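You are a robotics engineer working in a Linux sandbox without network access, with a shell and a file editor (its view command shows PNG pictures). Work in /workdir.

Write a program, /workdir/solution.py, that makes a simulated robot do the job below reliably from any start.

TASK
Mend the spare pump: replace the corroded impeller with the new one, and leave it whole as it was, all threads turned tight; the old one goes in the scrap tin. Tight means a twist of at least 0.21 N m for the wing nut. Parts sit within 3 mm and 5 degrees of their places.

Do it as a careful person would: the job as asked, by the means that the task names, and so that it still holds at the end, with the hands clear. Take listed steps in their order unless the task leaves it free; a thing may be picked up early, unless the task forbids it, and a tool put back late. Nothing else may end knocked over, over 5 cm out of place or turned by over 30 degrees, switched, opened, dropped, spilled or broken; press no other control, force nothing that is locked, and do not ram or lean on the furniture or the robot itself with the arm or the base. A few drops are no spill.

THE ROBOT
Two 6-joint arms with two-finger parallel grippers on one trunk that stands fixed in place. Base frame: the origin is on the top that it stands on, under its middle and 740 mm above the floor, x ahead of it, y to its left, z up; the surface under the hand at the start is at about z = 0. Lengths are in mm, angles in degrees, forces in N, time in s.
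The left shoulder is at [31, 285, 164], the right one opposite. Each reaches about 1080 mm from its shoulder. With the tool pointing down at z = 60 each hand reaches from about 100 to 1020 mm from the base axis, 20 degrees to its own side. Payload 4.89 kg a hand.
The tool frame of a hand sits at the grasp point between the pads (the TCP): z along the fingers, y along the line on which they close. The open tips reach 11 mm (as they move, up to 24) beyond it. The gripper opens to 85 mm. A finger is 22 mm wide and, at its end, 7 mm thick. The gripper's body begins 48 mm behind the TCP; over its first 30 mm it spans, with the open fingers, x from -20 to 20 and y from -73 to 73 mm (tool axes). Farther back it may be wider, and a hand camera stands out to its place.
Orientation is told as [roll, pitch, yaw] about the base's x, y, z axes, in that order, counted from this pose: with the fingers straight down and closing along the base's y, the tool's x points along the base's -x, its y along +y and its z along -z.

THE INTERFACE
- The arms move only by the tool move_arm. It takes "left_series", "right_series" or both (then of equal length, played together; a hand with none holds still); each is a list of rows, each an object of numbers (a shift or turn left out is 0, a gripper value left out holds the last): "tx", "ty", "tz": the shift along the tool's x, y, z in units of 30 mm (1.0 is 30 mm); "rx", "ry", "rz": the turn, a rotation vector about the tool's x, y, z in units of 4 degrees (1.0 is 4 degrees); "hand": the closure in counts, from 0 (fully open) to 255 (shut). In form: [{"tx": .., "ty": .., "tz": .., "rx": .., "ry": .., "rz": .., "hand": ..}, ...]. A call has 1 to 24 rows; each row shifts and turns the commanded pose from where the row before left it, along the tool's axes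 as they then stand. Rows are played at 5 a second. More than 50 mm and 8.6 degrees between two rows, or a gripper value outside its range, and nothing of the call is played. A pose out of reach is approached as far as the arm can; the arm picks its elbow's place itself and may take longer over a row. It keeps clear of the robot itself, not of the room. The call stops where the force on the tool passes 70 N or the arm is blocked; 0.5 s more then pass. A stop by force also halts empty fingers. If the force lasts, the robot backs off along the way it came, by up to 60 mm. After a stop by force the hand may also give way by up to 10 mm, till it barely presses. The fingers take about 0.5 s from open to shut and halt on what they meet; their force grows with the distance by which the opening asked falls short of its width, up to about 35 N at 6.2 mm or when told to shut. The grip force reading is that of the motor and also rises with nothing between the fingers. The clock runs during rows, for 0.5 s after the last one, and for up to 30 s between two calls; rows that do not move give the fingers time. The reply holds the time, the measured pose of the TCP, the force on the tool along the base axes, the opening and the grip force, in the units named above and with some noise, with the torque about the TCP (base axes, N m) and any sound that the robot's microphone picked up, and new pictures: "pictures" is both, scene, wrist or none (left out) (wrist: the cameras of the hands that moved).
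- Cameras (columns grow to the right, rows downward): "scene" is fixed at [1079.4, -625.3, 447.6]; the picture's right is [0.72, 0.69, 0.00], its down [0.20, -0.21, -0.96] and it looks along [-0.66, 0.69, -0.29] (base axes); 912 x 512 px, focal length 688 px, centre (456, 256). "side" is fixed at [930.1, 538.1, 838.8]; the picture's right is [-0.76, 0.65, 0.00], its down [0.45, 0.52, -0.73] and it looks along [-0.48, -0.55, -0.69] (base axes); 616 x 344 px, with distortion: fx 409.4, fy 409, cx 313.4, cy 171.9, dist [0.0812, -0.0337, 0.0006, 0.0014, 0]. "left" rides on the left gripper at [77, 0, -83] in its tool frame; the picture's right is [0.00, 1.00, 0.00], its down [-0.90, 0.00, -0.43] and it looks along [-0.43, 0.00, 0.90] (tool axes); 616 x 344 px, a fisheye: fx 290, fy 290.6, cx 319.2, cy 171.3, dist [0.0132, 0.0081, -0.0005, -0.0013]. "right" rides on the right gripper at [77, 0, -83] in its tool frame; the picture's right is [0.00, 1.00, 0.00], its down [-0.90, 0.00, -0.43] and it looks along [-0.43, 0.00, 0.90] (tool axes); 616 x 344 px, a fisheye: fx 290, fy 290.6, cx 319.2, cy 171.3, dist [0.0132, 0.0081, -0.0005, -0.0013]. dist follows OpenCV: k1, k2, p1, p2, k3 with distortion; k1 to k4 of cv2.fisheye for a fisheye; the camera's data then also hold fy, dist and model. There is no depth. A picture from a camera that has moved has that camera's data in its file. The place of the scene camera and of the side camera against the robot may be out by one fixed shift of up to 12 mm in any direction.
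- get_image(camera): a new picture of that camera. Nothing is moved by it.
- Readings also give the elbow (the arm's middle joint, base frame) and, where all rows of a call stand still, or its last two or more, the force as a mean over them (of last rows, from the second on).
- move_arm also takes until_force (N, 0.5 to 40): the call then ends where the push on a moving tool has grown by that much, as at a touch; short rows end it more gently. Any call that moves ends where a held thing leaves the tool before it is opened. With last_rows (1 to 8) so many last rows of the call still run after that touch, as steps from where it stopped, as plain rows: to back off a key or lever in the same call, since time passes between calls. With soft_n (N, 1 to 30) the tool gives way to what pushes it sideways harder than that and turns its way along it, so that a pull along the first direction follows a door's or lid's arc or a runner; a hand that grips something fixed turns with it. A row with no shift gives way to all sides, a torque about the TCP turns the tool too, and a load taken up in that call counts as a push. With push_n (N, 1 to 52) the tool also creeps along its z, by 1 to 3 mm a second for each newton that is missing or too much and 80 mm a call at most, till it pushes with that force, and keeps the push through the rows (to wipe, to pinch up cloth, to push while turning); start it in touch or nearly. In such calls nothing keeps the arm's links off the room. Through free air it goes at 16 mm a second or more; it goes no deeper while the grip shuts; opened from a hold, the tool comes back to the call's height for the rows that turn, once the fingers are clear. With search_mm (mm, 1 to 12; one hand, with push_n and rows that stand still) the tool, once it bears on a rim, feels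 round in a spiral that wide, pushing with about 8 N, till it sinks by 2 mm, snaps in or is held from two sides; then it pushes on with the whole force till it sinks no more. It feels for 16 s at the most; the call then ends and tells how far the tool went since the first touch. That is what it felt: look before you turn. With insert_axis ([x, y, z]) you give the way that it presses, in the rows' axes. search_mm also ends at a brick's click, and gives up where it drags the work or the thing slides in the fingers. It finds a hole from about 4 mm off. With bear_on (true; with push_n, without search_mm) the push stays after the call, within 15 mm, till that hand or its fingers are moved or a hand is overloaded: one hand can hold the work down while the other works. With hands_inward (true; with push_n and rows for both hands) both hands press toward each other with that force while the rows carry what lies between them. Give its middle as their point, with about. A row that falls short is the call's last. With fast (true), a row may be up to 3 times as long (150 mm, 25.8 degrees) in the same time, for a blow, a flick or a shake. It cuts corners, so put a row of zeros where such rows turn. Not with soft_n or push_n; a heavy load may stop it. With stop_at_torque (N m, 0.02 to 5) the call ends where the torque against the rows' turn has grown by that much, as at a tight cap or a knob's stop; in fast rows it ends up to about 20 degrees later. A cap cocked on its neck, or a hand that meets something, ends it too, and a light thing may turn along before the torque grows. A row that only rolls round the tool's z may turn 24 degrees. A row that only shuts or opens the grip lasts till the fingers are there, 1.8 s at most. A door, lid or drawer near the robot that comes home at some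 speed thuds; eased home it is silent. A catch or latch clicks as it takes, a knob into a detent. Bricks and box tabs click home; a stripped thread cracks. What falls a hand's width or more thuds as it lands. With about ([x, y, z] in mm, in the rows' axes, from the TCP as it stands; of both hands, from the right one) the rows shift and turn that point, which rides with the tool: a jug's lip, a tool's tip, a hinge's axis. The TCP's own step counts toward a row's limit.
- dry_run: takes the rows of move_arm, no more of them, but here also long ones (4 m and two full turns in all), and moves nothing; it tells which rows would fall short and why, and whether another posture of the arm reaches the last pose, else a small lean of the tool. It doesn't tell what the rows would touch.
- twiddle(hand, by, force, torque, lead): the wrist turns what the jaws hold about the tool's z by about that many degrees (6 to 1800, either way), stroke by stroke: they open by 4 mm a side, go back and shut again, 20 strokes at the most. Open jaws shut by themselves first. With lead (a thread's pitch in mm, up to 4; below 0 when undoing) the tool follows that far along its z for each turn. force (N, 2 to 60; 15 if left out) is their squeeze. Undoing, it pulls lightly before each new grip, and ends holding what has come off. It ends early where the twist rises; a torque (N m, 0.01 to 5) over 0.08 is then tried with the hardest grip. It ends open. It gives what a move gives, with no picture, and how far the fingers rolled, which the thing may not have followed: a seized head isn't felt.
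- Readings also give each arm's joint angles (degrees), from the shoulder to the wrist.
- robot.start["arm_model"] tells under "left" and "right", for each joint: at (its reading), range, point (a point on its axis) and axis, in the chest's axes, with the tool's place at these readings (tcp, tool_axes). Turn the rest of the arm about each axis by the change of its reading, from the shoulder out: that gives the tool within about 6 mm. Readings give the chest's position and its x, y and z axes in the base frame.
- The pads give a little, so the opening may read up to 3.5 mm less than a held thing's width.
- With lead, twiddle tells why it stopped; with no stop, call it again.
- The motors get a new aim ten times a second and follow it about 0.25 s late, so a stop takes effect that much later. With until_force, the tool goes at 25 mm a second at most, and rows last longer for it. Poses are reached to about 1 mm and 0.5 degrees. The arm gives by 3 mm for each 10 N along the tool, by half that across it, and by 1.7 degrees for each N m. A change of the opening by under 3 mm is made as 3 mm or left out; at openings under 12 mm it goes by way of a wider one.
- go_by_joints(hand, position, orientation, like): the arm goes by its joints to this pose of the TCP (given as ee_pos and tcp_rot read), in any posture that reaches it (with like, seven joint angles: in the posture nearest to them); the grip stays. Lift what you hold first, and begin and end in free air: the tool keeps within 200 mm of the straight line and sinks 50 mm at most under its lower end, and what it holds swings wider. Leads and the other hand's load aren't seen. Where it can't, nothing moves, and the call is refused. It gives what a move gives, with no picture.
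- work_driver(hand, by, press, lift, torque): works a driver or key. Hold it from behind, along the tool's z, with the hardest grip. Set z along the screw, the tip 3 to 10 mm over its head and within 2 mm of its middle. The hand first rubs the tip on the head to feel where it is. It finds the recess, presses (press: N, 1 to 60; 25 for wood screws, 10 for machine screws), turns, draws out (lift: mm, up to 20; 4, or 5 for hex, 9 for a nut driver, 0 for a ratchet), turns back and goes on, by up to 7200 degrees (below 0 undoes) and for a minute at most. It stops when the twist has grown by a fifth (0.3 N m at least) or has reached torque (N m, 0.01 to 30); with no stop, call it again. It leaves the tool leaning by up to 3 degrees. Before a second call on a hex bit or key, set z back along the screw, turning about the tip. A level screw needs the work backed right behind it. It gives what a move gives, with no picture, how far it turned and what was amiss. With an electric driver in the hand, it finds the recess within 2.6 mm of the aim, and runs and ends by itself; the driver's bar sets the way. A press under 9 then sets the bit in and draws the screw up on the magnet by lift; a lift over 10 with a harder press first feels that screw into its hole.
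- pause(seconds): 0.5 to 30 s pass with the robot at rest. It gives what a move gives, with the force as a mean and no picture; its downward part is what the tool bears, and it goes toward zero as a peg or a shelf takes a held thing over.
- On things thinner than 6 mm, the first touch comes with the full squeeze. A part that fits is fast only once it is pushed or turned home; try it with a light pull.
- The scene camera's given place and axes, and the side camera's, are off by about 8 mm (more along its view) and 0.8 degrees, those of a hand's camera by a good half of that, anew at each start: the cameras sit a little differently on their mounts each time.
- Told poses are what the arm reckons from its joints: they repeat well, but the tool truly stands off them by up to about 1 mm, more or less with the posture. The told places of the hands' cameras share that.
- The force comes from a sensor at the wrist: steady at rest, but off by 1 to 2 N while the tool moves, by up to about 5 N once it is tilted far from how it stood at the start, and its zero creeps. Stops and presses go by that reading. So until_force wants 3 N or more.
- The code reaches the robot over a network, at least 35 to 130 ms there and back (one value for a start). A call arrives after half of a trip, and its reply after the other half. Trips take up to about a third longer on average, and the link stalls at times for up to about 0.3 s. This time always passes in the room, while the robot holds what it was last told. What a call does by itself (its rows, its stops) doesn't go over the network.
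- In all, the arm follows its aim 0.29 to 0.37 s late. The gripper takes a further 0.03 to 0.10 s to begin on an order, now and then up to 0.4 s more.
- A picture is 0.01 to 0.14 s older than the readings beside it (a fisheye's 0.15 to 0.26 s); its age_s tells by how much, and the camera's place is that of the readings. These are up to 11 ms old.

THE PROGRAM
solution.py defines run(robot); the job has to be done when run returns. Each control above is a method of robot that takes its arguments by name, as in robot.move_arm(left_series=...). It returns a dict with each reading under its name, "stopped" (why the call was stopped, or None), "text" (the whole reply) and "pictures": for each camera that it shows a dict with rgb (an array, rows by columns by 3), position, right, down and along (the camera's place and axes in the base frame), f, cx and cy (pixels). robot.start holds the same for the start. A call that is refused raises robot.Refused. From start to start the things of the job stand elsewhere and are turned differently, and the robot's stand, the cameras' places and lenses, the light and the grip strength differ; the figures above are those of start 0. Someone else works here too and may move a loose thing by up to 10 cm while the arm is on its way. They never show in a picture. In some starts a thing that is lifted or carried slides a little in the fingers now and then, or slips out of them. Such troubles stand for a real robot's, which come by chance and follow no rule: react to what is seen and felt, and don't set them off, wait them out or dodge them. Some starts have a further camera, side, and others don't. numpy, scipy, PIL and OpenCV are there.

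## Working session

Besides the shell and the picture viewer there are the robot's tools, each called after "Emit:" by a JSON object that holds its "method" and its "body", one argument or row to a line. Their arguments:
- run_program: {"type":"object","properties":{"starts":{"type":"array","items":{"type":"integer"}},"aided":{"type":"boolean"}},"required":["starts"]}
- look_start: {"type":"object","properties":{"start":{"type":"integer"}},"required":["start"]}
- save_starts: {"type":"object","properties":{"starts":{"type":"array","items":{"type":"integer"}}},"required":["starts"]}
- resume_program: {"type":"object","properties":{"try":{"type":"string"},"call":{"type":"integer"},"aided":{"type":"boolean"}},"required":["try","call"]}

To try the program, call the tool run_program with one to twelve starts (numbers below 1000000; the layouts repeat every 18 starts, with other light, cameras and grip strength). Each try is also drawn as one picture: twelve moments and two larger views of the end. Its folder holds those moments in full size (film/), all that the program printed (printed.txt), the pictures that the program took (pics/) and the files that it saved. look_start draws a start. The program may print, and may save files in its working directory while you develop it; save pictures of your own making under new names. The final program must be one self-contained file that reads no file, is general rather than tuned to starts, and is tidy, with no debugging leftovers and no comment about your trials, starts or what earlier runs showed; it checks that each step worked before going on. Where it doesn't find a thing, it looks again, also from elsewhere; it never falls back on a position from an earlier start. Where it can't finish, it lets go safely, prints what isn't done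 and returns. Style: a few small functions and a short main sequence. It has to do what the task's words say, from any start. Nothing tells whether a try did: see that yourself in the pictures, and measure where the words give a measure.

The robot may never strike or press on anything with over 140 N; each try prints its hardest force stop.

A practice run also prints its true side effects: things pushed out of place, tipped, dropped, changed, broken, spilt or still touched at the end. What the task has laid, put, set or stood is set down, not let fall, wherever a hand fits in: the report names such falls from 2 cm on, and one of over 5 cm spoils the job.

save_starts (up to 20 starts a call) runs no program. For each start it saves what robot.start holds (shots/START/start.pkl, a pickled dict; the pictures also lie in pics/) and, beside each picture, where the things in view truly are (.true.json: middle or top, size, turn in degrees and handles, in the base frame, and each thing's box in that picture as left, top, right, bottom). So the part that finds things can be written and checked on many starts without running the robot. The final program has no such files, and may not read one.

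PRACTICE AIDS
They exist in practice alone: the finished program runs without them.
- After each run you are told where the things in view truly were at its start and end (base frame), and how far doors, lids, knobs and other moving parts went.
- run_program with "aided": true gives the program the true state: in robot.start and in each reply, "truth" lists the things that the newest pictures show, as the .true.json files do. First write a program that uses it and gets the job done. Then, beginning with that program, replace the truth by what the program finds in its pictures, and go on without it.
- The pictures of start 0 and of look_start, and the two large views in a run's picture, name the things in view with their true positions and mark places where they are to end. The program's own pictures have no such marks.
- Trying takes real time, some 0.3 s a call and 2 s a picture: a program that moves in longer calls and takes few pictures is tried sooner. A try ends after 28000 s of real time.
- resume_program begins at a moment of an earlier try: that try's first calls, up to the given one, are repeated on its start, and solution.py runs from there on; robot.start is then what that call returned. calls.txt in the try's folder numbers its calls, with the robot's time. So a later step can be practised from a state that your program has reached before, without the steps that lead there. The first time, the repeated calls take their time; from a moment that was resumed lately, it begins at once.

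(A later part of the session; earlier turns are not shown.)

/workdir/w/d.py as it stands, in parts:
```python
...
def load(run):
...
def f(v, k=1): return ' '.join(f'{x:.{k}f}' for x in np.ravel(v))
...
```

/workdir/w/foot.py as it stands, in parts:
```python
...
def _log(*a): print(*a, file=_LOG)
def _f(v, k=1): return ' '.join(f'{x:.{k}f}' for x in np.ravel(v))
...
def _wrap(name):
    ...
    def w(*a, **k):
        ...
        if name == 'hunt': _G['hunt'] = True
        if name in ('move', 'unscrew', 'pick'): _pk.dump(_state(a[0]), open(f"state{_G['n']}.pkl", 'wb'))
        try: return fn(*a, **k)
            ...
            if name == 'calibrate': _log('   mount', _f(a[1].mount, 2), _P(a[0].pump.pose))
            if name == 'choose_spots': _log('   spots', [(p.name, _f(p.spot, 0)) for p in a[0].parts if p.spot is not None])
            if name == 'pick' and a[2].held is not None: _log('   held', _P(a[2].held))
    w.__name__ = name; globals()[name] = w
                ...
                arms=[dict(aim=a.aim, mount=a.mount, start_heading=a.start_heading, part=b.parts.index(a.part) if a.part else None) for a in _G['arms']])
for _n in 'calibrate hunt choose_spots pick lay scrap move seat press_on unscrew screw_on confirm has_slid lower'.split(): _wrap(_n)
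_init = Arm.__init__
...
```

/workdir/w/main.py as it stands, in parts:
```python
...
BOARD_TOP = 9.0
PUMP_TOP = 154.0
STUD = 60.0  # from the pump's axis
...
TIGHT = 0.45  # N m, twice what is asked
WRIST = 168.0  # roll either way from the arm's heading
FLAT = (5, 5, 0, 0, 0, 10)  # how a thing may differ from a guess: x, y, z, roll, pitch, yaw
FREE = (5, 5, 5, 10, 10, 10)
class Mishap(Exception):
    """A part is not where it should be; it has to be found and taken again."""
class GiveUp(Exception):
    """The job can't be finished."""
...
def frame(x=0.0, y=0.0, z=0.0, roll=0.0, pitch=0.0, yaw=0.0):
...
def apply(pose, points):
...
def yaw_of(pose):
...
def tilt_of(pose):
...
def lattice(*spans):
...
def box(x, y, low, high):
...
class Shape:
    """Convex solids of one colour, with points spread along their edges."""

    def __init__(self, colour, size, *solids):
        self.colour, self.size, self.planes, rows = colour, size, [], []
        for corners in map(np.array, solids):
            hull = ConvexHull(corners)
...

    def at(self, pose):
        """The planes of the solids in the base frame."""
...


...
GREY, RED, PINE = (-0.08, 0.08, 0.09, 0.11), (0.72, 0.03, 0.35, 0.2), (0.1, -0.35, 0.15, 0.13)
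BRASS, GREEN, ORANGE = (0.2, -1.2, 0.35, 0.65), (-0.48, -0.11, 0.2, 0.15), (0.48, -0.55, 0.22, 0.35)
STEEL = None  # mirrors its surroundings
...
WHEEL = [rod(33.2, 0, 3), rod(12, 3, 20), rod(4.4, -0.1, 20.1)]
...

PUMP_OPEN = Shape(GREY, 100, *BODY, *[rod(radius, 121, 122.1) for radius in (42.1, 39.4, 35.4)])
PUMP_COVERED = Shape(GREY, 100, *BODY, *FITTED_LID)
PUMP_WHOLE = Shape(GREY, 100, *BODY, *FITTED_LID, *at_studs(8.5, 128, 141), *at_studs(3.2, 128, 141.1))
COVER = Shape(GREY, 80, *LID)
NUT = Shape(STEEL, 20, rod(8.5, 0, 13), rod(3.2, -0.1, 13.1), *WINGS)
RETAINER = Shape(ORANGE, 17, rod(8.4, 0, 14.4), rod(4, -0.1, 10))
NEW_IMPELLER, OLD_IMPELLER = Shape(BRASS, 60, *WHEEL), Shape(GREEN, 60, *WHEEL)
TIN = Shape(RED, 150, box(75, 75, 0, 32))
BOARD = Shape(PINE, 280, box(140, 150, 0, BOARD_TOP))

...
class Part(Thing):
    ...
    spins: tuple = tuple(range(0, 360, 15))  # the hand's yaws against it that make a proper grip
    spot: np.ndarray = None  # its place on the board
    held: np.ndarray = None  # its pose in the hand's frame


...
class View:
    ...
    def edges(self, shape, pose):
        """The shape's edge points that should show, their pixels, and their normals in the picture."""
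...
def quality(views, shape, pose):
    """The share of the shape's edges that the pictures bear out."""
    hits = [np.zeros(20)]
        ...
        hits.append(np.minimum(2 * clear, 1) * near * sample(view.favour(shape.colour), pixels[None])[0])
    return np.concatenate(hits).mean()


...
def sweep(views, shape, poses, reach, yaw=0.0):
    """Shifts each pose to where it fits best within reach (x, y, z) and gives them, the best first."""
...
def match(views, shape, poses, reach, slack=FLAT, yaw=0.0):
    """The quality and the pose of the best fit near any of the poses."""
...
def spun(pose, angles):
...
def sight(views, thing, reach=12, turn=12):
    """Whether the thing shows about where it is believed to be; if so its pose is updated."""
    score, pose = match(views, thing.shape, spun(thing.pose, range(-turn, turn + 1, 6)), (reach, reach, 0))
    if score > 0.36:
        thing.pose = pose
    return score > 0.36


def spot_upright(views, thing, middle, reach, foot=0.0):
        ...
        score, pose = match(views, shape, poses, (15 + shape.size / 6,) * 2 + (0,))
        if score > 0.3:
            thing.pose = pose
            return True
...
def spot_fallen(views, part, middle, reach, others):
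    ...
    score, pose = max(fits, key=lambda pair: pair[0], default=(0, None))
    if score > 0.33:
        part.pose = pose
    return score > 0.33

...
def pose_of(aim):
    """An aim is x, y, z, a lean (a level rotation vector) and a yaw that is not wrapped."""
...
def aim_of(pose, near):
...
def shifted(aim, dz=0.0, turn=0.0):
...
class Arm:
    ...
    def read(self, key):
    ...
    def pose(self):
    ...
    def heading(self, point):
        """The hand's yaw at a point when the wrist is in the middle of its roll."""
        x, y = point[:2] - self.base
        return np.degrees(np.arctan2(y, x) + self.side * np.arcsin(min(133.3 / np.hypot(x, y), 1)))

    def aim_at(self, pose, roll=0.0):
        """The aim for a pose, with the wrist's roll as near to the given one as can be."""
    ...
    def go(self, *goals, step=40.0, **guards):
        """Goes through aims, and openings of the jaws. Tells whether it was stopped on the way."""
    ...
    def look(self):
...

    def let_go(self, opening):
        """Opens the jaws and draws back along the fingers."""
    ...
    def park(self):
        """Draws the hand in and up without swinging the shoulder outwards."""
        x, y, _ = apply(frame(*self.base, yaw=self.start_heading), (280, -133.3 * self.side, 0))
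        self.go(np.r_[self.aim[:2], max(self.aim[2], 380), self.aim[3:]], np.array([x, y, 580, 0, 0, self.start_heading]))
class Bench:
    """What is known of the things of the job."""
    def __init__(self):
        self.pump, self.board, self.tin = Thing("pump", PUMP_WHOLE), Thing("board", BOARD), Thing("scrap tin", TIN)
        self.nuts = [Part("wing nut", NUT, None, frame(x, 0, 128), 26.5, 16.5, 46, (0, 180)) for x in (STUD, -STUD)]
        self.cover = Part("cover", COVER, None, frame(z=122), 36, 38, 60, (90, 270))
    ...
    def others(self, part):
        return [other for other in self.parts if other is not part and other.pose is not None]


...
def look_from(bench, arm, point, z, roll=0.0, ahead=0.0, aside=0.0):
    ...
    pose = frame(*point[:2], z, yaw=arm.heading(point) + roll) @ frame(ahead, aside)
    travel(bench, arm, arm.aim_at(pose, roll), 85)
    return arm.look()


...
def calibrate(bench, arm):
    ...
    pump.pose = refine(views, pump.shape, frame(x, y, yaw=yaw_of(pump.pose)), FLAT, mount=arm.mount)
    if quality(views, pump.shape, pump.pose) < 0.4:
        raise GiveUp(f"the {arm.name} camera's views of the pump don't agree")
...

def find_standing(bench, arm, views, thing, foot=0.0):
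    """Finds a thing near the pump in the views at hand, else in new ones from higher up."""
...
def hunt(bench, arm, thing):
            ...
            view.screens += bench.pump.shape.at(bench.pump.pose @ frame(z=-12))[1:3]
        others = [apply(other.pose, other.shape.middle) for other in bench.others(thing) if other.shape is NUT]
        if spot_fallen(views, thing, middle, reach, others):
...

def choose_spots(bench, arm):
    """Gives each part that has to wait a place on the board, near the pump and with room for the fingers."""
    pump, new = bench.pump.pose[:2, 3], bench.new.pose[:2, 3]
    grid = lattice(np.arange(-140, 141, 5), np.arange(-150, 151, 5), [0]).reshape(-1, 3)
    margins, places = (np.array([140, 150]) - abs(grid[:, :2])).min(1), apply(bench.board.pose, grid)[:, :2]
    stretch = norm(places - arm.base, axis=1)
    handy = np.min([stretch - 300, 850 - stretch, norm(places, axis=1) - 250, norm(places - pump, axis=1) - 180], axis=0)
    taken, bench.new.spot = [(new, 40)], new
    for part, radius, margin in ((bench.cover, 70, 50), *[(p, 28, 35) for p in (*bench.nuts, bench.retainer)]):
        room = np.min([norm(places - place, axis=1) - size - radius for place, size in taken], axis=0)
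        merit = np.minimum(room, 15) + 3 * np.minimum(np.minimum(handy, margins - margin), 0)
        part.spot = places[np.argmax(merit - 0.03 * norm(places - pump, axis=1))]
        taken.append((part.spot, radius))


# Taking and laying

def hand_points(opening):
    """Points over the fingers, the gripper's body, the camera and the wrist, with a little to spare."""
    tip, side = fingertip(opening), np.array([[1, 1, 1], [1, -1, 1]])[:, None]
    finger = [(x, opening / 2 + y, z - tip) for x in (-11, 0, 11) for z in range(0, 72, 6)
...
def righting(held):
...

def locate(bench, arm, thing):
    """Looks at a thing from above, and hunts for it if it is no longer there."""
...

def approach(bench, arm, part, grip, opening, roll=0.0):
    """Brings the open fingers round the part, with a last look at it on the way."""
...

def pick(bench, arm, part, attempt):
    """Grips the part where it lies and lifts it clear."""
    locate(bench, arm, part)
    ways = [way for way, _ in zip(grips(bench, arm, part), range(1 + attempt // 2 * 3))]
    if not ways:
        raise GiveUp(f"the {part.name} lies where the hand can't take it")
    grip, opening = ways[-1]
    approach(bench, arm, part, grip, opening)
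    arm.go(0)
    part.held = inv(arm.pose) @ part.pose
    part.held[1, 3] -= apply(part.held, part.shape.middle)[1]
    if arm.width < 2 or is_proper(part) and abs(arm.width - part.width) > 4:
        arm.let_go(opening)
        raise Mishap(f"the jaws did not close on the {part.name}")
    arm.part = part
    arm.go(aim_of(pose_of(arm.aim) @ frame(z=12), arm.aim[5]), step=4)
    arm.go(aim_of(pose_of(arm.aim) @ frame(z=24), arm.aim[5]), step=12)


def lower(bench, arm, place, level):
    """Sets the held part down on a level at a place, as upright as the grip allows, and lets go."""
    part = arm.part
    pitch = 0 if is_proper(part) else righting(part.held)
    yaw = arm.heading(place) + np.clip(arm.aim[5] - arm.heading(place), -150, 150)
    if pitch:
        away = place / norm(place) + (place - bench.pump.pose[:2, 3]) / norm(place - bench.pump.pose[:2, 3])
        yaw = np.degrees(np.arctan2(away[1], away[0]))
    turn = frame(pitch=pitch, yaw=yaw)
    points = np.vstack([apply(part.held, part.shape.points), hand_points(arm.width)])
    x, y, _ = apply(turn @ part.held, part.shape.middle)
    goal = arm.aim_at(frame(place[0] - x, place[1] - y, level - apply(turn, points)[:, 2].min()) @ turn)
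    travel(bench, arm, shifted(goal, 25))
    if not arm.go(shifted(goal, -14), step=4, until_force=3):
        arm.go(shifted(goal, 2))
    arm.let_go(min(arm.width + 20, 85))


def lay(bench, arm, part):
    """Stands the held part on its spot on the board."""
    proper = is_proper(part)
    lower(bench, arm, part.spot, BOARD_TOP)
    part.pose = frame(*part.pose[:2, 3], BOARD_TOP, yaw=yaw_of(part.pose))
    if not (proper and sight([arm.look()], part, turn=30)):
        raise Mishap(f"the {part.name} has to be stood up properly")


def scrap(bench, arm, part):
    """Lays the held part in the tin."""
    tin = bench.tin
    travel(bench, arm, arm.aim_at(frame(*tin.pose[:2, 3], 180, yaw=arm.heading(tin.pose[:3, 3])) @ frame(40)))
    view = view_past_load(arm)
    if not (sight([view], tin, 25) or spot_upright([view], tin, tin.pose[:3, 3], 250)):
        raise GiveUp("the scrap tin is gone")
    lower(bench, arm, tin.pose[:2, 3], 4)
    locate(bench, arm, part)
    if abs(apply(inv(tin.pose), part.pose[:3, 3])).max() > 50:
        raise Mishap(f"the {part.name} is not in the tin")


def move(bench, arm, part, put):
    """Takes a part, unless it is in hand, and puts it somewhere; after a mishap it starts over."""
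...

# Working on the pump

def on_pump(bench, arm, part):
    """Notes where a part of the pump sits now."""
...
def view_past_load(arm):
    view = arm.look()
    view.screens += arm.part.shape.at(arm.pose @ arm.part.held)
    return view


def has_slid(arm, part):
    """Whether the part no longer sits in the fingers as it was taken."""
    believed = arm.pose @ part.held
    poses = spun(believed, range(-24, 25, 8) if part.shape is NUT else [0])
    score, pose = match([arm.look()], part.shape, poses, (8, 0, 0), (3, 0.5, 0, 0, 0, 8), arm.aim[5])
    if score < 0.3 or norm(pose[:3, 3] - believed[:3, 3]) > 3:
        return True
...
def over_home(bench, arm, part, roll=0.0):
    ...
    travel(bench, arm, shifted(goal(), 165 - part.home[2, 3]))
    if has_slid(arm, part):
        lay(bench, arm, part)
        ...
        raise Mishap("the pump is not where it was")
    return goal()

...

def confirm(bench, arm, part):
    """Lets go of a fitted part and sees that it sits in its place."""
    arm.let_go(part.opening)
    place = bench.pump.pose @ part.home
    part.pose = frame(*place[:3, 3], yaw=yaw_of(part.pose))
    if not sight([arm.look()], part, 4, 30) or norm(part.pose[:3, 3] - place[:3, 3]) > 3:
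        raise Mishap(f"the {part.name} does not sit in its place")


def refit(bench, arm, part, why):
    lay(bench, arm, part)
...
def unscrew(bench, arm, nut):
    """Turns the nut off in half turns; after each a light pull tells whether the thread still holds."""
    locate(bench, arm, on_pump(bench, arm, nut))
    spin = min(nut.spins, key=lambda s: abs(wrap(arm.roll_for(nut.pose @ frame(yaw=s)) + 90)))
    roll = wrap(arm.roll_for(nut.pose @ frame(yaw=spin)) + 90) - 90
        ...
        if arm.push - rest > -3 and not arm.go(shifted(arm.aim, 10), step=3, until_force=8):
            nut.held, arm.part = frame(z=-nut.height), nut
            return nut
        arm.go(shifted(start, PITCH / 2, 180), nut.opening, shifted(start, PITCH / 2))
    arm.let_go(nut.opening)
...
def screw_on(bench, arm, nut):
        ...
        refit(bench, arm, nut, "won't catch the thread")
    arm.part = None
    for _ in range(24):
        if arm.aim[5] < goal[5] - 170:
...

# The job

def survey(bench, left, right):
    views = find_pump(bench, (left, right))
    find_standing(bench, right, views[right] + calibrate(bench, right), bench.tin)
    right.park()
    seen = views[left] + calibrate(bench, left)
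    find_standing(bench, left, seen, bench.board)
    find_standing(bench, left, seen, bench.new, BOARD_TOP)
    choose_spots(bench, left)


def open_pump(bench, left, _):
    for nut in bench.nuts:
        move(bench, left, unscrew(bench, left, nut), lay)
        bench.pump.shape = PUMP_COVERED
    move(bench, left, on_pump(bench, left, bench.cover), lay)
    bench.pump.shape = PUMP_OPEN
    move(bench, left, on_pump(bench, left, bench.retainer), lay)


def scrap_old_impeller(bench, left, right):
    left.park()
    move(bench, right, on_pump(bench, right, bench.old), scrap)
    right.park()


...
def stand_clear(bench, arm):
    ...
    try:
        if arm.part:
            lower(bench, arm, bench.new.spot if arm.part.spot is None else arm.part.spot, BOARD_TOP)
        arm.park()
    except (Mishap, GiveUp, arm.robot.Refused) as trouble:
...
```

```bash
cd /workdir/w && python - <<'EOF'
import re
s=open('main.py').read()
def rep(a,b,n=1):
    global s
    assert s.count(a)==n,(a,s.count(a))
    s=s.replace(a,b)
# normalised quality
rep('''    """Convex solids of one colour, with points spread along their edges."""

    def __init__(self, colour, size, *solids):
        self.colour, self.size, self.planes, rows = colour, size, [], []
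''','''    """Convex solids of one colour, with points spread along their edges; a share of these shows in a picture."""

    def __init__(self, colour, size, share, *solids):
        self.colour, self.size, self.share, self.planes, rows = colour, size, share, [], []
''')
rep('PUMP_OPEN = Shape(GREY, 100, ','PUMP_OPEN = Shape(GREY, 100, 0.65, ')
rep('PUMP_COVERED = Shape(GREY, 100, ','PUMP_COVERED = Shape(GREY, 100, 0.58, ')
rep('PUMP_WHOLE = Shape(GREY, 100, ','PUMP_WHOLE = Shape(GREY, 100, 0.58, ')
rep('COVER = Shape(GREY, 80, ','COVER = Shape(GREY, 80, 0.66, ')
rep('NUT = Shape(STEEL, 20, ','NUT = Shape(STEEL, 20, 0.5, ')
rep('RETAINER = Shape(ORANGE, 17, ','RETAINER = Shape(ORANGE, 17, 0.66, ')
rep('Shape(BRASS, 60, *WHEEL), Shape(GREEN, 60, *WHEEL)','Shape(BRASS, 60, 0.6, *WHEEL), Shape(GREEN, 60, 0.6, *WHEEL)')
rep('TIN = Shape(RED, 150, box(75, 75, 0, 32))','TIN = Shape(RED, 150, 0.52, [*box(73.5, 69.5, 0, 32), *box(69.5, 73.5, 0, 32)])')
rep('BOARD = Shape(PINE, 280, ','BOARD = Shape(PINE, 280, 0.65, ')
rep('''    """The share of the shape's edges that the pictures bear out."""''','''    """How well the pictures bear out the shape's edges; about 1 for the true pose."""''')
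rep('return np.concatenate(hits).mean()','return np.concatenate(hits).mean() / shape.share')
rep('FLAT = (','FAIR = 0.7  # the least quality of a fit that is believed\nFLAT = (')
rep('''    if score > 0.36:
        thing.pose = pose
    return score > 0.36''','''    if score > FAIR:
        thing.pose = pose
    return score > FAIR''')
rep('        if score > 0.3:\n','        if score > FAIR:\n')
rep('''    if score > 0.33:
        part.pose = pose
    return score > 0.33''','''    if score > FAIR:
        part.pose = pose
    return score > FAIR''')
rep('pump.pose) < 0.4:','pump.pose) < FAIR:')
rep('''    if score < 0.3 or norm(pose''','''    if score < 0.4 or norm(pose''')
# board
rep('''def find_standing(bench, arm, views, thing, foot=0.0):''','''def find_board(bench, arm, views):
    """Looks for the board's outline wherever it would bear the new impeller."""
    place = bench.new.pose[:3, 3]
    for roll in (0, 90, -90):
        views = views + [look_from(bench, arm, place, 420, roll)]
        poses = sweep(views[-1:], BOARD, spun(frame(*place[:2]), range(0, 180, 4)), (170, 170, 0))
        score, bench.board.pose = match(views, BOARD, poses[:6], (10, 10, 0))
        if score > FAIR:
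            return
    raise GiveUp("the board is not to be seen")


def find_standing(bench, arm, views, thing, foot=0.0):''')
rep('''    find_standing(bench, left, seen, bench.board)
    find_standing(bench, left, seen, bench.new, BOARD_TOP)
''','''    find_standing(bench, left, seen, bench.new, BOARD_TOP)
    find_board(bench, left, seen)
''')
open('main.py','w').write(s)
EOF
cat > t2.py <<'EOF'
from d import *
import json,glob,time
L={}
for s in range(18):
    T={}
    for fn in glob.glob(f'../shots/{s}/**/*.true.json',recursive=True)+glob.glob(f'../shots/{s+18}/**/*.true.json',recursive=True):
        d=json.load(open(fn))
        for t in (d if isinstance(d,list) else d.get('things',d)):
            T.setdefault(t['name'],t)
    L[s]=T
for s,run in [(17,'013_start17')]+[(k,f'015_start{k}') for k in (1,2,3,11,12,15)]:
    for sh in pickle.load(open(f'../runs/{run}/shots.pkl','rb')):
        for t in sh['truth'] or []: L[s].setdefault(t['name'],t)
for s,T in L.items():
    print(s,[n for n in ('pump motor','pump board','new impeller','scrap tin','spare pump leaflet') if n not in T], T.get('pump board',{}).get('centre') if s==17 else '')
pickle.dump(L,open('layouts.pkl','wb'))
EOF
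python t2.py
```

```text
0 ['spare pump leaflet'] 
1 [] 
2 [] 
3 [] 
4 ['spare pump leaflet'] 
5 ['spare pump leaflet'] 
6 [] 
7 ['pump board'] 
8 [] 
9 [] 
10 [] 
11 [] 
12 [] 
13 ['pump board'] 
14 ['spare pump leaflet'] 
15 [] 
16 [] 
17 [] [195.0, 212.0, 5.0]
```

```bash
cd /workdir/w && cat > t3.py <<'EOF'
from d import *
import types
L=pickle.load(open('layouts.pkl','rb'))
def pose(t,z=0): return frame(*t['centre'][:2],z,yaw=t['yaw'])
def armpts(side,p):
    base=np.array([60,420*side]); d=p[:2]-base; R=norm(d); h=np.arctan2(d[1],d[0])+side*np.arcsin(min(133.3/R,1))
    r=np.sqrt(R*R-133.3**2)-100; z=p[2]+242-164
    D=np.hypot(r,z); a=np.arccos(np.clip((425**2+D*D-392**2)/(2*425*D),-1,1)); el=np.arctan2(z,r)+a
    fw=np.array([np.cos(h),np.sin(h),0]); inw=np.array([np.sin(h),-np.cos(h),0])*side
    sh=np.r_[base,164]+138*inw
    return [(sh+t*(fw*np.cos(el)+np.array([0,0,np.sin(el)])),60 if t<70 else 45) for t in range(0,425,10)], np.degrees(h)
def push(side,p,leaf):
    pts,h=armpts(side,np.array(p,float)); Lp=pose(leaf)
    P=apply(Lp,np.array([(x,-96+153*t,265*t) for x in range(-210,211,10) for t in np.linspace(0,1,20)]))
    return max(r-norm(P-c,axis=1).min() for c,r in pts)
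for s,T in L.items():
    if 'pump board' not in T: continue
    b=Bench(); b.pump.pose=pose(T['pump motor']); b.board.pose=pose(T['pump board']); b.new.pose=pose(T['new impeller'],9)
    arm=types.SimpleNamespace(base=np.array([60.,420]),side=1); arm.heading=lambda p:Arm.heading(arm,p)
    choose_spots(b,arm)
    leaf=T.get('spare pump leaflet')
    ps=[p for p in b.parts if p.spot is not None]
    print(s,' '.join(f"({f(p.spot,0)}){push(1,[*p.spot,35],leaf) if leaf else -99:+.0f}" for p in ps), '| pump',leaf and round(push(1,[*b.pump.pose[:2,3],145],leaf)),leaf and round(push(-1,[*b.pump.pose[:2,3],145],leaf)),'tin',leaf and round(push(-1,[*T['scrap tin']['centre'][:2],35],leaf)))
print([round(push(1,p,L[11]['spare pump leaflet'])) for p in ((621,342,35),(687,375,35),(703,261,45),(816,263,25),(437,185,380))])
EOF
python t3.py
```

```text
0 (373 258)-99 (576 347)-99 (488 275)-99 (516 386)-99 (387 359)-99 | pump None None tin None
1 (518 303)+17 (618 278)+32 (413 253)-19 (458 358)+21 (554 224)+9 | pump -73 -189 tin -145
2 (560 266)+13 (635 264)+28 (445 283)-8 (636 339)+30 (552 355)+24 | pump -36 -155 tin -148
3 (634 165)-59 (619 235)-64 (519 180)-78 (564 285)-68 (449 285)-74 | pump -104 -136 tin -65
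4 (425 175)-99 (449 248)-99 (620 247)-99 (509 286)-99 (509 189)-99 | pump None None tin None
5 (362 208)-99 (348 332)-99 (530 234)-99 (473 336)-99 (411 276)-99 | pump None None tin None
6 (637 225)-121 (610 292)-126 (436 274)-139 (542 315)-128 (554 229)-132 | pump -140 -48 tin -29
8 (648 215)-116 (561 263)-132 (452 222)-153 (629 287)-122 (573 179)-131 | pump -168 -47 tin 13
9 (482 269)-60 (636 234)-32 (544 167)-58 (553 282)-45 (424 207)-84 | pump -112 -137 tin -80
10 (644 135)-69 (621 203)-76 (528 136)-105 (699 182)-55 (419 296)-103 | pump -128 -151 tin -100
11 (491 246)-2 (688 150)+30 (576 167)+7 (628 269)+22 (544 311)+13 | pump -47 -421 tin -419
12 (602 106)-130 (574 172)-139 (486 99)-156 (653 157)-127 (493 320)-140 | pump -143 -69 tin -17
14 (622 192)-99 (603 266)-99 (423 267)-99 (537 298)-99 (538 214)-99 | pump None None tin None
15 (621 171)+4 (547 183)-14 (436 216)-36 (633 245)+17 (549 277)+4 | pump -36 -140 tin -133
16 (511 228)-31 (412 248)-47 (444 136)-62 (570 268)-14 (583 181)-18 | pump -87 -138 tin -92
17 (231 97)-308 (314 259)-265 (281 173)-281 (350 224)-268 (123 150)-323 | pump -292 -63 tin 4
[24, 34, 32, 44, -38]
```

```bash
cd /workdir/w && python - <<'EOF'
s=open('main.py').read()
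a=s.index('def choose_spots'); b=s.index('# Taking and laying')
s=s[:a]+'''def choose_spots(bench, arm):
    """Gives each part that has to wait a place on the board with room for the hand.

    Places for which the upper arm stays back are preferred, as the leaflet stands in front of it.
    """
    pump, new = bench.pump.pose[:2, 3], bench.new.pose[:2, 3]
    grid = lattice(np.arange(-140, 141, 5), np.arange(-150, 151, 5), [0]).reshape(-1, 3)
    margins, places = (np.array([140, 150]) - abs(grid[:, :2])).min(1), apply(bench.board.pose, grid)[:, :2]
    stretch = norm(places - arm.base, axis=1)
    advance = OFFSET * np.sin(np.radians([arm.heading(place) for place in places])) + stretch / 4
    handy = np.min([stretch - 300, norm(places, axis=1) - 250, norm(places - pump, axis=1) - 180], axis=0)
    taken, bench.new.spot = [(new, 36)], new
    for part, radius, margin in (*[(p, 24, 30) for p in (*bench.nuts, bench.retainer)], (bench.cover, 70, 48)):
        room = np.min([norm(places - place, axis=1) - size - radius for place, size in taken], axis=0)
        merit = np.minimum(room, 6) + 3 * np.minimum(np.minimum(handy, margins - margin), 0)
        part.spot = places[np.argmax(merit - advance / 5)]
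        taken.append((part.spot, radius))


'''+s[b:]
s=s.replace("WRIST = 168.0","OFFSET = 133.3  # of a hand from its arm's plane\nWRIST = 168.0").replace("min(133.3 / np","min(OFFSET / np").replace("(280, -133.3 * self.side","(280, -OFFSET * self.side")
open('main.py','w').write(s)
EOF
python t3.py
```

```text
0 (343 253)-99 (398 254)-99 (498 276)-99 (342 308)-99 (387 359)-99 | pump None None tin None
1 (383 233)-29 (438 233)-18 (483 323)+16 (383 288)-12 (554 224)+9 | pump -73 -189 tin -145
2 (415 263)-20 (470 262)-8 (438 418)+25 (416 318)-3 (552 355)+24 | pump -36 -155 tin -148
3 (434 160)-98 (434 215)-88 (554 240)-71 (489 160)-85 (449 285)-74 | pump -104 -136 tin -65
4 (389 174)-99 (396 229)-99 (428 326)-99 (444 168)-99 (509 189)-99 | pump None None tin None
5 (352 202)-99 (348 257)-99 (515 233)-99 (407 206)-99 (411 276)-99 | pump None None tin None
6 (424 197)-154 (418 252)-144 (428 353)-128 (479 203)-147 (554 229)-132 | pump -140 -48 tin -29
8 (411 206)-163 (416 261)-149 (518 287)-136 (466 201)-156 (573 179)-131 | pump -168 -47 tin 13
9 (474 160)-79 (402 272)-69 (574 166)-50 (398 152)-102 (424 207)-84 | pump -112 -137 tin -80
10 (469 129)-125 (462 184)-121 (568 141)-92 (455 238)-113 (419 296)-103 | pump -128 -151 tin -100
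11 (477 254)-3 (513 212)-2 (656 142)+23 (563 182)+5 (544 311)+13 | pump -47 -421 tin -419
12 (427 88)-172 (417 142)-172 (526 107)-146 (406 196)-164 (493 320)-140 | pump -143 -69 tin -17
14 (408 176)-99 (405 231)-99 (420 332)-99 (463 179)-99 (538 214)-99 | pump None None tin None
15 (388 203)-48 (443 195)-39 (432 353)+2 (397 257)-32 (549 277)+4 | pump -36 -140 tin -133
16 (425 133)-68 (416 188)-62 (505 263)-27 (407 242)-49 (583 181)-18 | pump -87 -138 tin -92
17 (201 152)-299 (231 104)-306 (314 237)-268 (257 154)-289 (123 150)-323 | pump -292 -63 tin 4
[24, 34, 32, 44, -38]
```

```bash
cd /workdir/w && python - <<'EOF'
s=open('main.py').read()
def rep(a,b,n=1):
    global s
    assert s.count(a)==n,(a,s.count(a))
    s=s.replace(a,b)
def cut(a,b,new):
    global s
    i=s.index(a); j=s.index(b,i); s=s[:i]+new+s[j:]
rep("    spot: np.ndarray = None  # its place on the board\n","    threaded: bool = False\n")
rep("46, (0, 180)) for x in (STUD, -STUD)]","46, (0, 180), True)\n                     for x in (STUD, -STUD)]")
rep('''    travel(bench, arm, arm.aim_at(pose, roll), 85)
    return arm.look()
''','''    travel(bench, arm, arm.aim_at(pose, roll), None if arm.part else 85)
    return arm.past_load(arm.look())
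''')
rep('''    def let_go(self, opening):''','''    def past_load(self, view):
        view.screens += self.part.shape.at(self.pose @ self.part.held) if self.part else []
        return view

    def let_go(self, opening):''')
rep('''        return [other for other in self.parts if other is not part and other.pose is not None]
''','''        """The other parts that lie loose."""
        return [other for other in self.parts if other is not part and other.pose is not None
                and not self.is_home(other)]

    def is_home(self, part):
        off = inv(self.pump.pose @ part.home) @ part.pose
        return norm(off[:3, 3]) < 3.5 and tilt_of(off) < 4
''')
rep("others = [apply(other.pose, other.shape.middle) for other in bench.others(thing) if other.shape is NUT]",
    "others = [apply(nut.pose, NUT.middle) for nut in bench.nuts if nut is not thing]")
cut('def choose_spots','# Taking and laying','''def locate(bench, arm, thing, above=55):
    """Looks at a thing from above, and hunts for it if it is no longer there."""
    top = apply(thing.pose, thing.shape.points)[:, 2].max()
    by_pump = norm(thing.pose[:2, 3] - bench.pump.pose[:2, 3]) < 150
    view = look_from(bench, arm, thing.pose[:3, 3], max(top, PUMP_TOP * by_pump) + above, ahead=15)
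    if not sight([view], thing, 25, 90 if thing.shape is NUT else 12):
        hunt(bench, arm, thing)


def check(bench, arm, part, foot):
    """Looks at a part that has just been let go, expected upright with its foot at a point."""
    part.pose = frame(*foot, yaw=yaw_of(part.pose))
    if not sight([arm.look()], part, 6, 30):
        hunt(bench, arm, part)


''')
cut('def locate(bench, arm, thing):','def approach','')
cut('def pick(','def lower','''def pick(bench, arm, part, attempt):
    """Grips the part where it lies and lifts it clear; later attempts try other grips."""
    ways = [way for way, _ in zip(grips(bench, arm, part), range(1 + attempt // 2 * 3))]
    if not ways:
        raise GiveUp(f"the {part.name} lies where the hand can't take it")
    grip, opening = ways[-1]
    approach(bench, arm, part, grip, opening)
    arm.go(0)
    part.held = inv(arm.pose) @ part.pose
    part.held[1, 3] -= apply(part.held, part.shape.middle)[1]
    if arm.width < 2 or is_proper(part) and abs(arm.width - part.width) > 4:
        arm.let_go(opening)
        raise Mishap(f"the jaws did not close on the {part.name}")
    arm.part = part
    arm.go(aim_of(pose_of(arm.aim) @ frame(z=12), arm.aim[5]), step=4)
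    arm.go(aim_of(pose_of(arm.aim) @ frame(z=24), arm.aim[5]), step=12)


def free_place(bench, arm, part):
    """A place on the board with room for the part and the hand.

    Places for which the upper arm stays back are preferred, as the leaflet stands in front of it.
    """
    def radius(thing):
        return max(norm(thing.shape.points[:, :2], axis=1).max(), 24)

    grid = lattice(np.arange(-140, 141, 5), np.arange(-150, 151, 5), [0]).reshape(-1, 3)
    places = apply(bench.board.pose, grid)[:, :2]
    stretch = norm(places - arm.base, axis=1)
    advance = arm.side * OFFSET * np.sin(np.radians([arm.heading(place) for place in places])) + stretch / 4
    spare = [(np.array([140, 150]) - abs(grid[:, :2])).min(1) - 20 - radius(part) / 2.5,
             stretch - 300, norm(places, axis=1) - 250, norm(places - bench.pump.pose[:2, 3], axis=1) - 180,
             *[norm(places - other.pose[:2, 3], axis=1) - radius(other) - radius(part) - 8
               for other in bench.others(part)]]
    return places[np.argmax(15 * np.minimum(np.min(spare, axis=0), 0) - advance)]


''')
cut('def lower(','def move(','''def lower(bench, arm, place, level):
    """Sets the held part down on a level at a place, as upright as the grip allows. Tells whether there was room."""
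    part = arm.part
    pitch = 0 if is_proper(part) else righting(part.held)
    yaw = arm.heading(place) + np.clip(arm.aim[5] - arm.heading(place), -150, 150)
    if pitch:
        away = place / norm(place) + (place - bench.pump.pose[:2, 3]) / norm(place - bench.pump.pose[:2, 3])
        yaw = np.degrees(np.arctan2(away[1], away[0]))
    turn = frame(pitch=pitch, yaw=yaw)
    points = np.vstack([apply(part.held, part.shape.points), hand_points(arm.width)])
    x, y, _ = apply(turn @ part.held, part.shape.middle)
    goal = arm.aim_at(frame(place[0] - x, place[1] - y, level - apply(turn, points)[:, 2].min()) @ turn)
    travel(bench, arm, shifted(goal, 38))
    arm.go(shifted(goal, -12), step=4, until_force=3)
    room = arm.aim[2] < goal[2] + 7
    if room:
        arm.let_go(min(arm.width + 20, 85))
    return room


def lay(bench, arm, part):
    """Stands the held part on the board."""
    if not lower(bench, arm, free_place(bench, arm, part), BOARD_TOP):
        for other in bench.others(part):
            if other is not bench.old:
                locate(bench, arm, other, 90)
        raise Mishap(f"something lay where the {part.name} was to go")
    check(bench, arm, part, (*part.pose[:2, 3], BOARD_TOP))
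    if tilt_of(part.pose) > 10:
        raise Mishap(f"the {part.name} does not stand upright")


def scrap(bench, arm, part):
    """Lays the held part in the tin."""
    locate(bench, arm, bench.tin, 150)
    if not lower(bench, arm, bench.tin.pose[:2, 3], 4):
        raise Mishap(f"the {part.name} did not reach the tin's floor")
    check(bench, arm, part, (*part.pose[:2, 3], 4))
    if abs(apply(inv(bench.tin.pose), part.pose[:3, 3])).max() > 50:
        raise Mishap(f"the {part.name} is not in the tin")


''')
cut('def move(','# Working on the pump','')
cut('def on_pump','def has_slid','')
rep('def has_slid(arm, part):','def has_slid(view, arm, part):')
rep('match([arm.look()], part.shape, poses, (8, 0, 0)','match([view], part.shape, poses, (8, 0, 0)')
cut('    if has_slid(arm, part):','    return goal()','''    view = arm.look()
    if has_slid(view, arm, part):
        refit(bench, arm, part, "slid in the fingers")
    if not sight([arm.past_load(view)], bench.pump, turn=0):
        hunt(bench, arm, bench.pump)
        raise Mishap("the pump is not where it was")
''')
cut('def confirm','def refit','''def confirm(bench, arm, part):
    """Lets go of a fitted part and sees that it sits in its place."""
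    arm.let_go(part.opening)
    check(bench, arm, part, (bench.pump.pose @ part.home)[:3, 3])
    if not bench.is_home(part):
        raise Mishap(f"the {part.name} does not sit in its place")


''')
rep('''    locate(bench, arm, on_pump(bench, arm, nut))
''','')
rep('''            nut.held, arm.part = frame(z=-nut.height), nut
            return nut
''','''            nut.held, nut.threaded, arm.part = frame(z=-nut.height), False, nut
            return
''')
rep('''    arm.part = None
    for _ in range(24):''','''    nut.threaded, arm.part = True, None
    for _ in range(24):''')
rep('''# The job

''','''# The job

def move(bench, arm, part, put):
    """Takes a part and puts it somewhere; after a mishap it is sought and taken anew."""
    for attempt in range(12):
        try:
            if not arm.part:
                (hunt if attempt else locate)(bench, arm, part)
                unscrew(bench, arm, part) if part.threaded else pick(bench, arm, part, attempt)
            if is_proper(part) or put is scrap:
                return put(bench, arm, part)
            lay(bench, arm, part)
            if put is lay:
                return
        except Mishap as mishap:
            print(f"Again: {mishap}.")
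    raise GiveUp(f"the {part.name} keeps getting away")


def take_off(bench, arm, part, put=lay):
    locate(bench, arm, bench.pump)
    part.pose = bench.pump.pose @ part.home
    move(bench, arm, part, put)


''')
rep("    choose_spots(bench, left)\n","    for nut in bench.nuts:\n        nut.pose = bench.pump.pose @ nut.home\n")
rep("move(bench, left, unscrew(bench, left, nut), lay)","take_off(bench, left, nut)")
rep("move(bench, left, on_pump(bench, left, bench.cover), lay)","take_off(bench, left, bench.cover)")
rep("move(bench, left, on_pump(bench, left, bench.retainer), lay)","take_off(bench, left, bench.retainer)")
rep("move(bench, right, on_pump(bench, right, bench.old), scrap)","take_off(bench, right, bench.old, scrap)")
rep('''        if arm.part:
            lower(bench, arm, bench.new.spot if arm.part.spot is None else arm.part.spot, BOARD_TOP)
''','''        if arm.part is bench.old:
            lower(bench, arm, bench.tin.pose[:2, 3], 4)
        elif arm.part:
            lower(bench, arm, free_place(bench, arm, arm.part), BOARD_TOP)
        if arm.part:
            arm.let_go(min(arm.width + 20, 85))
''')
open('main.py','w').write(s)
f=open('foot.py').read()
f=f.replace("hunt choose_spots pick","hunt pick").replace("            if name == 'choose_spots': _log('   spots', [(p.name, _f(p.spot, 0)) for p in a[0].parts if p.spot is not None])\n","")
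f=f.replace("if name in ('move', 'unscrew', 'pick'):","if name in ('move', 'hunt', 'pick'):")
open('foot.py','w').write(f)
t=open('t3.py').read()
t=t.replace("    choose_spots(b,arm)\n","""    b.new.spot=b.new.pose[:2,3]
    for p in (*b.nuts,b.cover,b.retainer):
        p.spot=free_place(b,arm,p); p.pose=frame(*p.spot,9)
""").replace("if p.spot is not None","if hasattr(p,'spot')")
open('t3.py','w').write(t)
EOF
python t3.py; cat main.py foot.py > ../solution.py
```

```text
0 (343 253)-99 (403 254)-99 (502 281)-99 (347 308)-99 (387 359)-99 | pump None None tin None
1 (383 233)-29 (443 233)-17 (408 333)+5 (488 268)+3 (554 224)+9 | pump -73 -189 tin -145
2 (415 263)-20 (475 262)-7 (437 368)+14 (535 261)+7 (552 355)+24 | pump -36 -155 tin -148
3 (434 160)-98 (434 220)-87 (534 185)-75 (434 350)-66 (449 285)-74 | pump -104 -136 tin -65
4 (389 174)-99 (397 234)-99 (434 330)-99 (443 198)-99 (509 189)-99 | pump None None tin None
5 (352 202)-99 (412 206)-99 (515 233)-99 (348 262)-99 (411 276)-99 | pump None None tin None
6 (424 197)-154 (418 257)-143 (432 359)-127 (484 203)-146 (554 229)-132 | pump -140 -48 tin -29
8 (411 206)-163 (416 266)-148 (518 282)-137 (421 325)-135 (573 179)-131 | pump -168 -47 tin 13
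9 (474 160)-79 (402 272)-69 (527 253)-54 (533 148)-62 (424 207)-84 | pump -112 -137 tin -80
10 (469 129)-125 (462 189)-121 (573 142)-91 (470 245)-110 (419 296)-103 | pump -128 -151 tin -100
11 (477 254)-3 (516 208)-2 (599 147)+11 (562 247)+10 (544 311)+13 | pump -47 -421 tin -419
12 (427 88)-172 (416 147)-171 (521 131)-148 (404 206)-162 (493 320)-140 | pump -143 -69 tin -17
14 (408 176)-99 (405 236)-99 (425 337)-99 (468 179)-99 (538 214)-99 | pump None None tin None
15 (388 203)-48 (448 194)-38 (429 298)-16 (507 184)-24 (549 277)+4 | pump -36 -140 tin -133
16 (425 133)-68 (415 193)-61 (418 299)-32 (469 171)-50 (583 181)-18 | pump -87 -138 tin -92
17 (201 152)-299 (231 104)-306 (295 194)-276 (225 61)-317 (123 150)-323 | pump -292 -63 tin 4
[24, 34, 32, 44, -38]
```

Emit:
{"method": "run_program", "body": {
  "starts": [100,101,102,103,104,105,106,107,108,109,110,112],
  "aided": true
}}

```text
start 100: the simulator could not run this start; take another

start 101: the simulator could not run this start; take another

start 102: the simulator could not run this start; take another

start 103: the program ran to its end; ended at 930 s after 379 calls; force stops 0; side effects: none; picture: runs/017_start103/film.png
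truly, at the start (base frame, mm): pump motor middle [526.0, -82.0, 71.0], turned 77.0 degrees; new impeller middle [566.0, 185.0, 19.0], turned 109.0 degrees; pump cover middle [527.0, -82.0, 138.0], turned 77.0 degrees; wing nut middle [540.0, -24.0, 139.0], turned 77.0 degrees; wing nut middle [513.0, -141.0, 139.0], turned 77.0 degrees; spare scrap top [610.0, -326.0, 4.0], turned 110.0 degrees; scrap tin middle [610.0, -326.0, 16.0], turned 110.0 degrees; pump board middle [586.0, 276.0, 5.0], turned 93.0 degrees; spare pump leaflet middle [268.0, 23.0, 133.0], turned 79.0 degrees
truly, at the end (base frame, mm): pump motor middle [527.0, -82.0, 71.0], turned 77.0 degrees; new impeller middle [527.0, -82.0, 122.0], turned 76.0 degrees; pump cover middle [528.0, -82.0, 138.0], turned 77.0 degrees; wing nut middle [540.0, -24.0, 139.0], turned 18.0 degrees; wing nut middle [514.0, -141.0, 139.0], turned -169.0 degrees; corroded impeller middle [611.0, -324.0, 14.0], turned 54.0 degrees; spare scrap top [610.0, -326.0, 4.0], turned 110.0 degrees
The pump is mended.

start 104: the program ran to its end; ended at 862 s after 364 calls; force stops 0; side effects: none; picture: runs/017_start104/film.png
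truly, at the start (base frame, mm): pump motor middle [549.0, -7.0, 71.0], turned 142.0 degrees; new impeller middle [538.0, 214.0, 19.0], turned -150.0 degrees; pump cover middle [549.0, -7.0, 138.0], turned 142.0 degrees; wing nut middle [501.0, 30.0, 139.0], turned 142.0 degrees; wing nut middle [596.0, -44.0, 139.0], turned 142.0 degrees; spare scrap top [490.0, -240.0, 4.0], turned 54.0 degrees; scrap tin middle [490.0, -240.0, 16.0], turned 54.0 degrees; pump board middle [522.0, 292.0, 5.0], turned 93.0 degrees; spare pump leaflet middle [217.0, -94.0, 133.0], turned 98.0 degrees
truly, at the end (base frame, mm): pump motor middle [548.0, -7.0, 71.0], turned 142.0 degrees; new impeller middle [548.0, -7.0, 122.0], turned 179.0 degrees; pump cover middle [548.0, -7.0, 138.0], turned 142.0 degrees; wing nut middle [501.0, 30.0, 139.0], turned 22.0 degrees; wing nut middle [596.0, -44.0, 139.0], turned -157.0 degrees; corroded impeller middle [488.0, -240.0, 14.0], turned 120.0 degrees; spare scrap top [490.0, -240.0, 4.0], turned 54.0 degrees
The pump is mended.

start 105: the program ran to its end; ended at 898 s after 378 calls; force stops 0; side effects: none; picture: runs/017_start105/film.png
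truly, at the start (base frame, mm): pump motor middle [586.0, -40.0, 71.0], turned 128.0 degrees; new impeller middle [549.0, 277.0, 19.0], turned -7.0 degrees; pump cover middle [586.0, -39.0, 138.0], turned 128.0 degrees; wing nut middle [549.0, 8.0, 139.0], turned 128.0 degrees; wing nut middle [622.0, -87.0, 139.0], turned 128.0 degrees; spare scrap top [500.0, -289.0, 4.0], turned 71.0 degrees; scrap tin middle [500.0, -289.0, 16.0], turned 71.0 degrees; spare pump leaflet middle [214.0, 87.0, 133.0], turned 97.0 degrees; pump board middle [524.0, 293.0, 5.0], turned 81.0 degrees
truly, at the end (base frame, mm): pump motor middle [586.0, -40.0, 71.0], turned 128.0 degrees; new impeller middle [587.0, -39.0, 122.0], turned -43.0 degrees; pump cover middle [586.0, -39.0, 138.0], turned 128.0 degrees; wing nut middle [549.0, 8.0, 139.0], turned 45.0 degrees; wing nut middle [623.0, -87.0, 139.0], turned 28.0 degrees; corroded impeller middle [497.0, -290.0, 14.0], turned 99.0 degrees; spare scrap top [500.0, -289.0, 4.0], turned 71.0 degrees
The pump is mended.

start 106: the simulator could not run this start; take another

start 107: the program did not end by itself; ended at 113 s after 55 calls; force stops 0; side effects: none; picture: runs/017_start107/film.png
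truly, at the start (base frame, mm): pump motor middle [424.0, 37.0, 71.0], turned 103.0 degrees; new impeller middle [123.0, 150.0, 19.0], turned -57.0 degrees; pump cover middle [424.0, 37.0, 138.0], turned 103.0 degrees; wing nut middle [411.0, 95.0, 139.0], turned 103.0 degrees; wing nut middle [438.0, -21.0, 139.0], turned 103.0 degrees; spare scrap top [581.0, -169.0, 4.0], turned 169.0 degrees; scrap tin middle [581.0, -169.0, 16.0], turned 169.0 degrees
truly, at the end (base frame, mm): pump motor middle [424.0, 37.0, 71.0], turned 103.0 degrees; new impeller middle [123.0, 150.0, 19.0], turned -57.0 degrees; pump cover middle [424.0, 37.0, 138.0], turned 103.0 degrees; wing nut middle [411.0, 95.0, 139.0], turned -77.0 degrees; wing nut middle [438.0, -21.0, 139.0], turned 103.0 degrees; spare scrap top [581.0, -169.0, 4.0], turned 169.0 degrees; pump board middle [195.0, 212.0, 5.0], turned 137.0 degrees; scrap tin middle [581.0, -169.0, 16.0], turned 169.0 degrees; spare pump leaflet middle [163.0, -219.0, 133.0], turned 134.0 degrees

start 108: the program ran to its end; ended at 903 s after 380 calls; force stops 0; side effects: none; picture: runs/017_start108/film.png
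truly, at the start (base frame, mm): pump motor middle [492.0, 8.0, 71.0], turned 50.0 degrees; new impeller middle [387.0, 359.0, 19.0], turned 80.0 degrees; pump cover middle [493.0, 7.0, 138.0], turned 50.0 degrees; wing nut middle [531.0, 53.0, 139.0], turned 50.0 degrees; wing nut middle [454.0, -38.0, 139.0], turned 50.0 degrees; spare scrap top [437.0, -239.0, 4.0], turned 106.0 degrees; scrap tin middle [437.0, -239.0, 16.0], turned 106.0 degrees; pump board middle [461.0, 365.0, 5.0], turned 91.0 degrees; spare pump leaflet middle [191.0, -73.0, 133.0], turned 97.0 degrees
truly, at the end (base frame, mm): pump motor middle [492.0, 8.0, 71.0], turned 49.0 degrees; new impeller middle [492.0, 8.0, 122.0], turned 37.0 degrees; pump cover middle [491.0, 8.0, 138.0], turned 49.0 degrees; wing nut middle [531.0, 53.0, 139.0], turned -150.0 degrees; wing nut middle [453.0, -38.0, 139.0], turned -156.0 degrees; corroded impeller middle [436.0, -241.0, 14.0], turned 30.0 degrees; spare scrap top [437.0, -239.0, 4.0], turned 106.0 degrees
The pump is mended.

start 109: the program ran to its end; ended at 940 s after 392 calls; force stops 0; side effects: none; picture: runs/017_start109/film.png
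truly, at the start (base frame, mm): pump motor middle [412.0, 15.0, 71.0], turned 123.0 degrees; new impeller middle [554.0, 224.0, 19.0], turned -8.0 degrees; pump cover middle [413.0, 15.0, 138.0], turned 123.0 degrees; wing nut middle [380.0, 65.0, 139.0], turned 123.0 degrees; wing nut middle [445.0, -35.0, 139.0], turned 123.0 degrees; spare scrap top [497.0, -213.0, 4.0], turned 101.0 degrees; scrap tin middle [497.0, -213.0, 16.0], turned 101.0 degrees; spare pump leaflet middle [181.0, 115.0, 133.0], turned 92.0 degrees
truly, at the end (base frame, mm): pump motor middle [412.0, 15.0, 71.0], turned 123.0 degrees; new impeller middle [412.0, 15.0, 122.0], turned -33.0 degrees; pump cover middle [412.0, 15.0, 138.0], turned 123.0 degrees; wing nut middle [379.0, 66.0, 139.0], turned 14.0 degrees; wing nut middle [444.0, -35.0, 139.0], turned -18.0 degrees; corroded impeller middle [498.0, -213.0, 14.0], turned 86.0 degrees; spare scrap top [497.0, -213.0, 4.0], turned 101.0 degrees
The pump is mended.

start 110: the program ran to its end; ended at 836 s after 362 calls; force stops 0; side effects: none; picture: runs/017_start110/film.png
truly, at the start (base frame, mm): pump motor middle [546.0, 64.0, 71.0], turned 117.0 degrees; new impeller middle [552.0, 355.0, 19.0], turned 87.0 degrees; pump cover middle [546.0, 65.0, 138.0], turned 117.0 degrees; wing nut middle [519.0, 118.0, 139.0], turned 117.0 degrees; wing nut middle [574.0, 11.0, 139.0], turned 117.0 degrees; spare scrap top [544.0, -163.0, 4.0], turned 93.0 degrees; pump board middle [537.0, 371.0, 5.0], turned 89.0 degrees; spare pump leaflet middle [225.0, 80.0, 133.0], turned 103.0 degrees; scrap tin middle [544.0, -163.0, 16.0], turned 93.0 degrees
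truly, at the end (base frame, mm): pump motor middle [545.0, 65.0, 71.0], turned 117.0 degrees; new impeller middle [546.0, 65.0, 122.0], turned 41.0 degrees; pump cover middle [546.0, 65.0, 138.0], turned 117.0 degrees; wing nut middle [518.0, 118.0, 139.0], turned 39.0 degrees; wing nut middle [573.0, 12.0, 139.0], turned 26.0 degrees; corroded impeller middle [543.0, -164.0, 14.0], turned 97.0 degrees; spare scrap top [544.0, -163.0, 4.0], turned 93.0 degrees
The pump is mended.

start 112: the simulator could not run this start; take another
```

```bash
cd /workdir; free -m; nproc; ls runs | grep 017; for s in 100 101 102 106 107 112; do echo == $s; ls runs/017_start$s 2>/dev/null | head -20 | tr '\n' ' '; tail -3 runs/017_start$s/log.txt 2>/dev/null| cut -c1-200; tail -3 runs/017_start$s/printed.txt 2>/dev/null; done; dmesg 2>/dev/null | tail -5; cat /sys/fs/cgroup/memory.max /sys/fs/cgroup/memory.peak /sys/fs/cgroup/memory.events 2>/dev/null; df -h /workdir; du -sh runs
```

```text
               total        used        free      shared  buff/cache   available
Mem:            3984         365        3409          13         433        3619
Swap:              0           0           0
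2
017_start100
017_start101
017_start102
017_start103
017_start104
017_start105
017_start106
017_start107
017_start108
017_start109
017_start110
017_start112
== 100
log.txt pics printed.txt solution.py state134.pkl state46.pkl state90.pkl #134 LOOK 21 534.0 -51.7 208.8 motor 522 -44 71 y115 t0 | cover 522 -43 138 y115 t0
   match PUMP_COVERED [21] q 1.21 [521.7 -44.0 0.0 y114.6 t0.0] 351.6s
>> move left cover
== 101
log.txt pics printed.txt solution.py state46.pkl #59 132s l 11 p 501.5 71.7 156.5 r 0.2 0.1 39.0 F -1.4 -2.9 -7.1 T -0.02 w 16.8 
#60 144s l 10 p 502.6 72.1 156.2 r -0.1 0.2 -141.0 F -0.2 -0.3 0.0 T 0.01 w 45.8 
#61 170s l 11 p 501.2 71.3 157.0 r 0.2 0.0 39.3 F -1.4 -2.3 -6.3 T -0.06 w 16.8 
== 102
log.txt pics printed.txt solution.py state132.pkl state46.pkl state89.pkl >> move left cover
#133 330s l 2 p 537.9 -104.5 209.5 r 0.2 -0.1 -36.6 F -0.2 0.0 -0.3 T 0.01 w 85.2 
#135 LOOK 22 537.9 -104.5 209.5 motor 526 -94 71 y81 t0 | cover 526 -95 138 y81 t0
== 106
log.txt pics printed.txt solution.py state46.pkl state89.pkl    match NUT [20] q 1.13 [416.2 191.3 9.0 y85.0 t0.0] 0.6s
#130 332s l 22 p 470.0 -55.2 208.7 r 0.0 0.0 -36.7 F 0.3 0.4 0.3 T 0.02 w 85.2 
#132 LOOK 21 470.0 -55.2 208.7 motor 457 -46 71 y83 t0 | cover 457 -46 138 y83 t0
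== 107
calls.txt film film.png log.txt pics printed.txt solution.py state45.pkl #52 105s l 1 p 409.8 95.3 178.6 r 0.0 0.0 -77.4 F -0.5 -0.2 0.4 T 0.02 w 46.4 
#53 107s l 5 p 410.1 95.0 155.1 r 0.0 -0.1 -77.4 F -0.5 -0.2 0.3 T 0.01 w 46.4 
#54 110s l 11 p 410.6 94.6 155.7 r 0.0 0.0 102.5 F 2.5 -5.4 -6.9 T -0.04 w 16.8 
== 112
log.txt pics printed.txt solution.py state46.pkl #57 121s l 11 p 543.5 18.2 155.9 r -0.2 0.3 56.4 F 0.0 -4.0 -6.4 T -0.02 w 16.8 
#58 132s l 10 p 544.6 19.1 155.7 r -0.1 0.0 -123.7 F -0.3 0.6 0.4 T 0.01 w 45.5 
#59 160s l 11 p 543.7 18.5 156.1 r -0.1 0.2 56.6 F -0.9 -3.8 -6.4 T -0.03 w 16.8 
Filesystem      Size  Used Avail Use% Mounted on
/dev/vda        252G  2.5G   79G   4% /
1011M	runs
```

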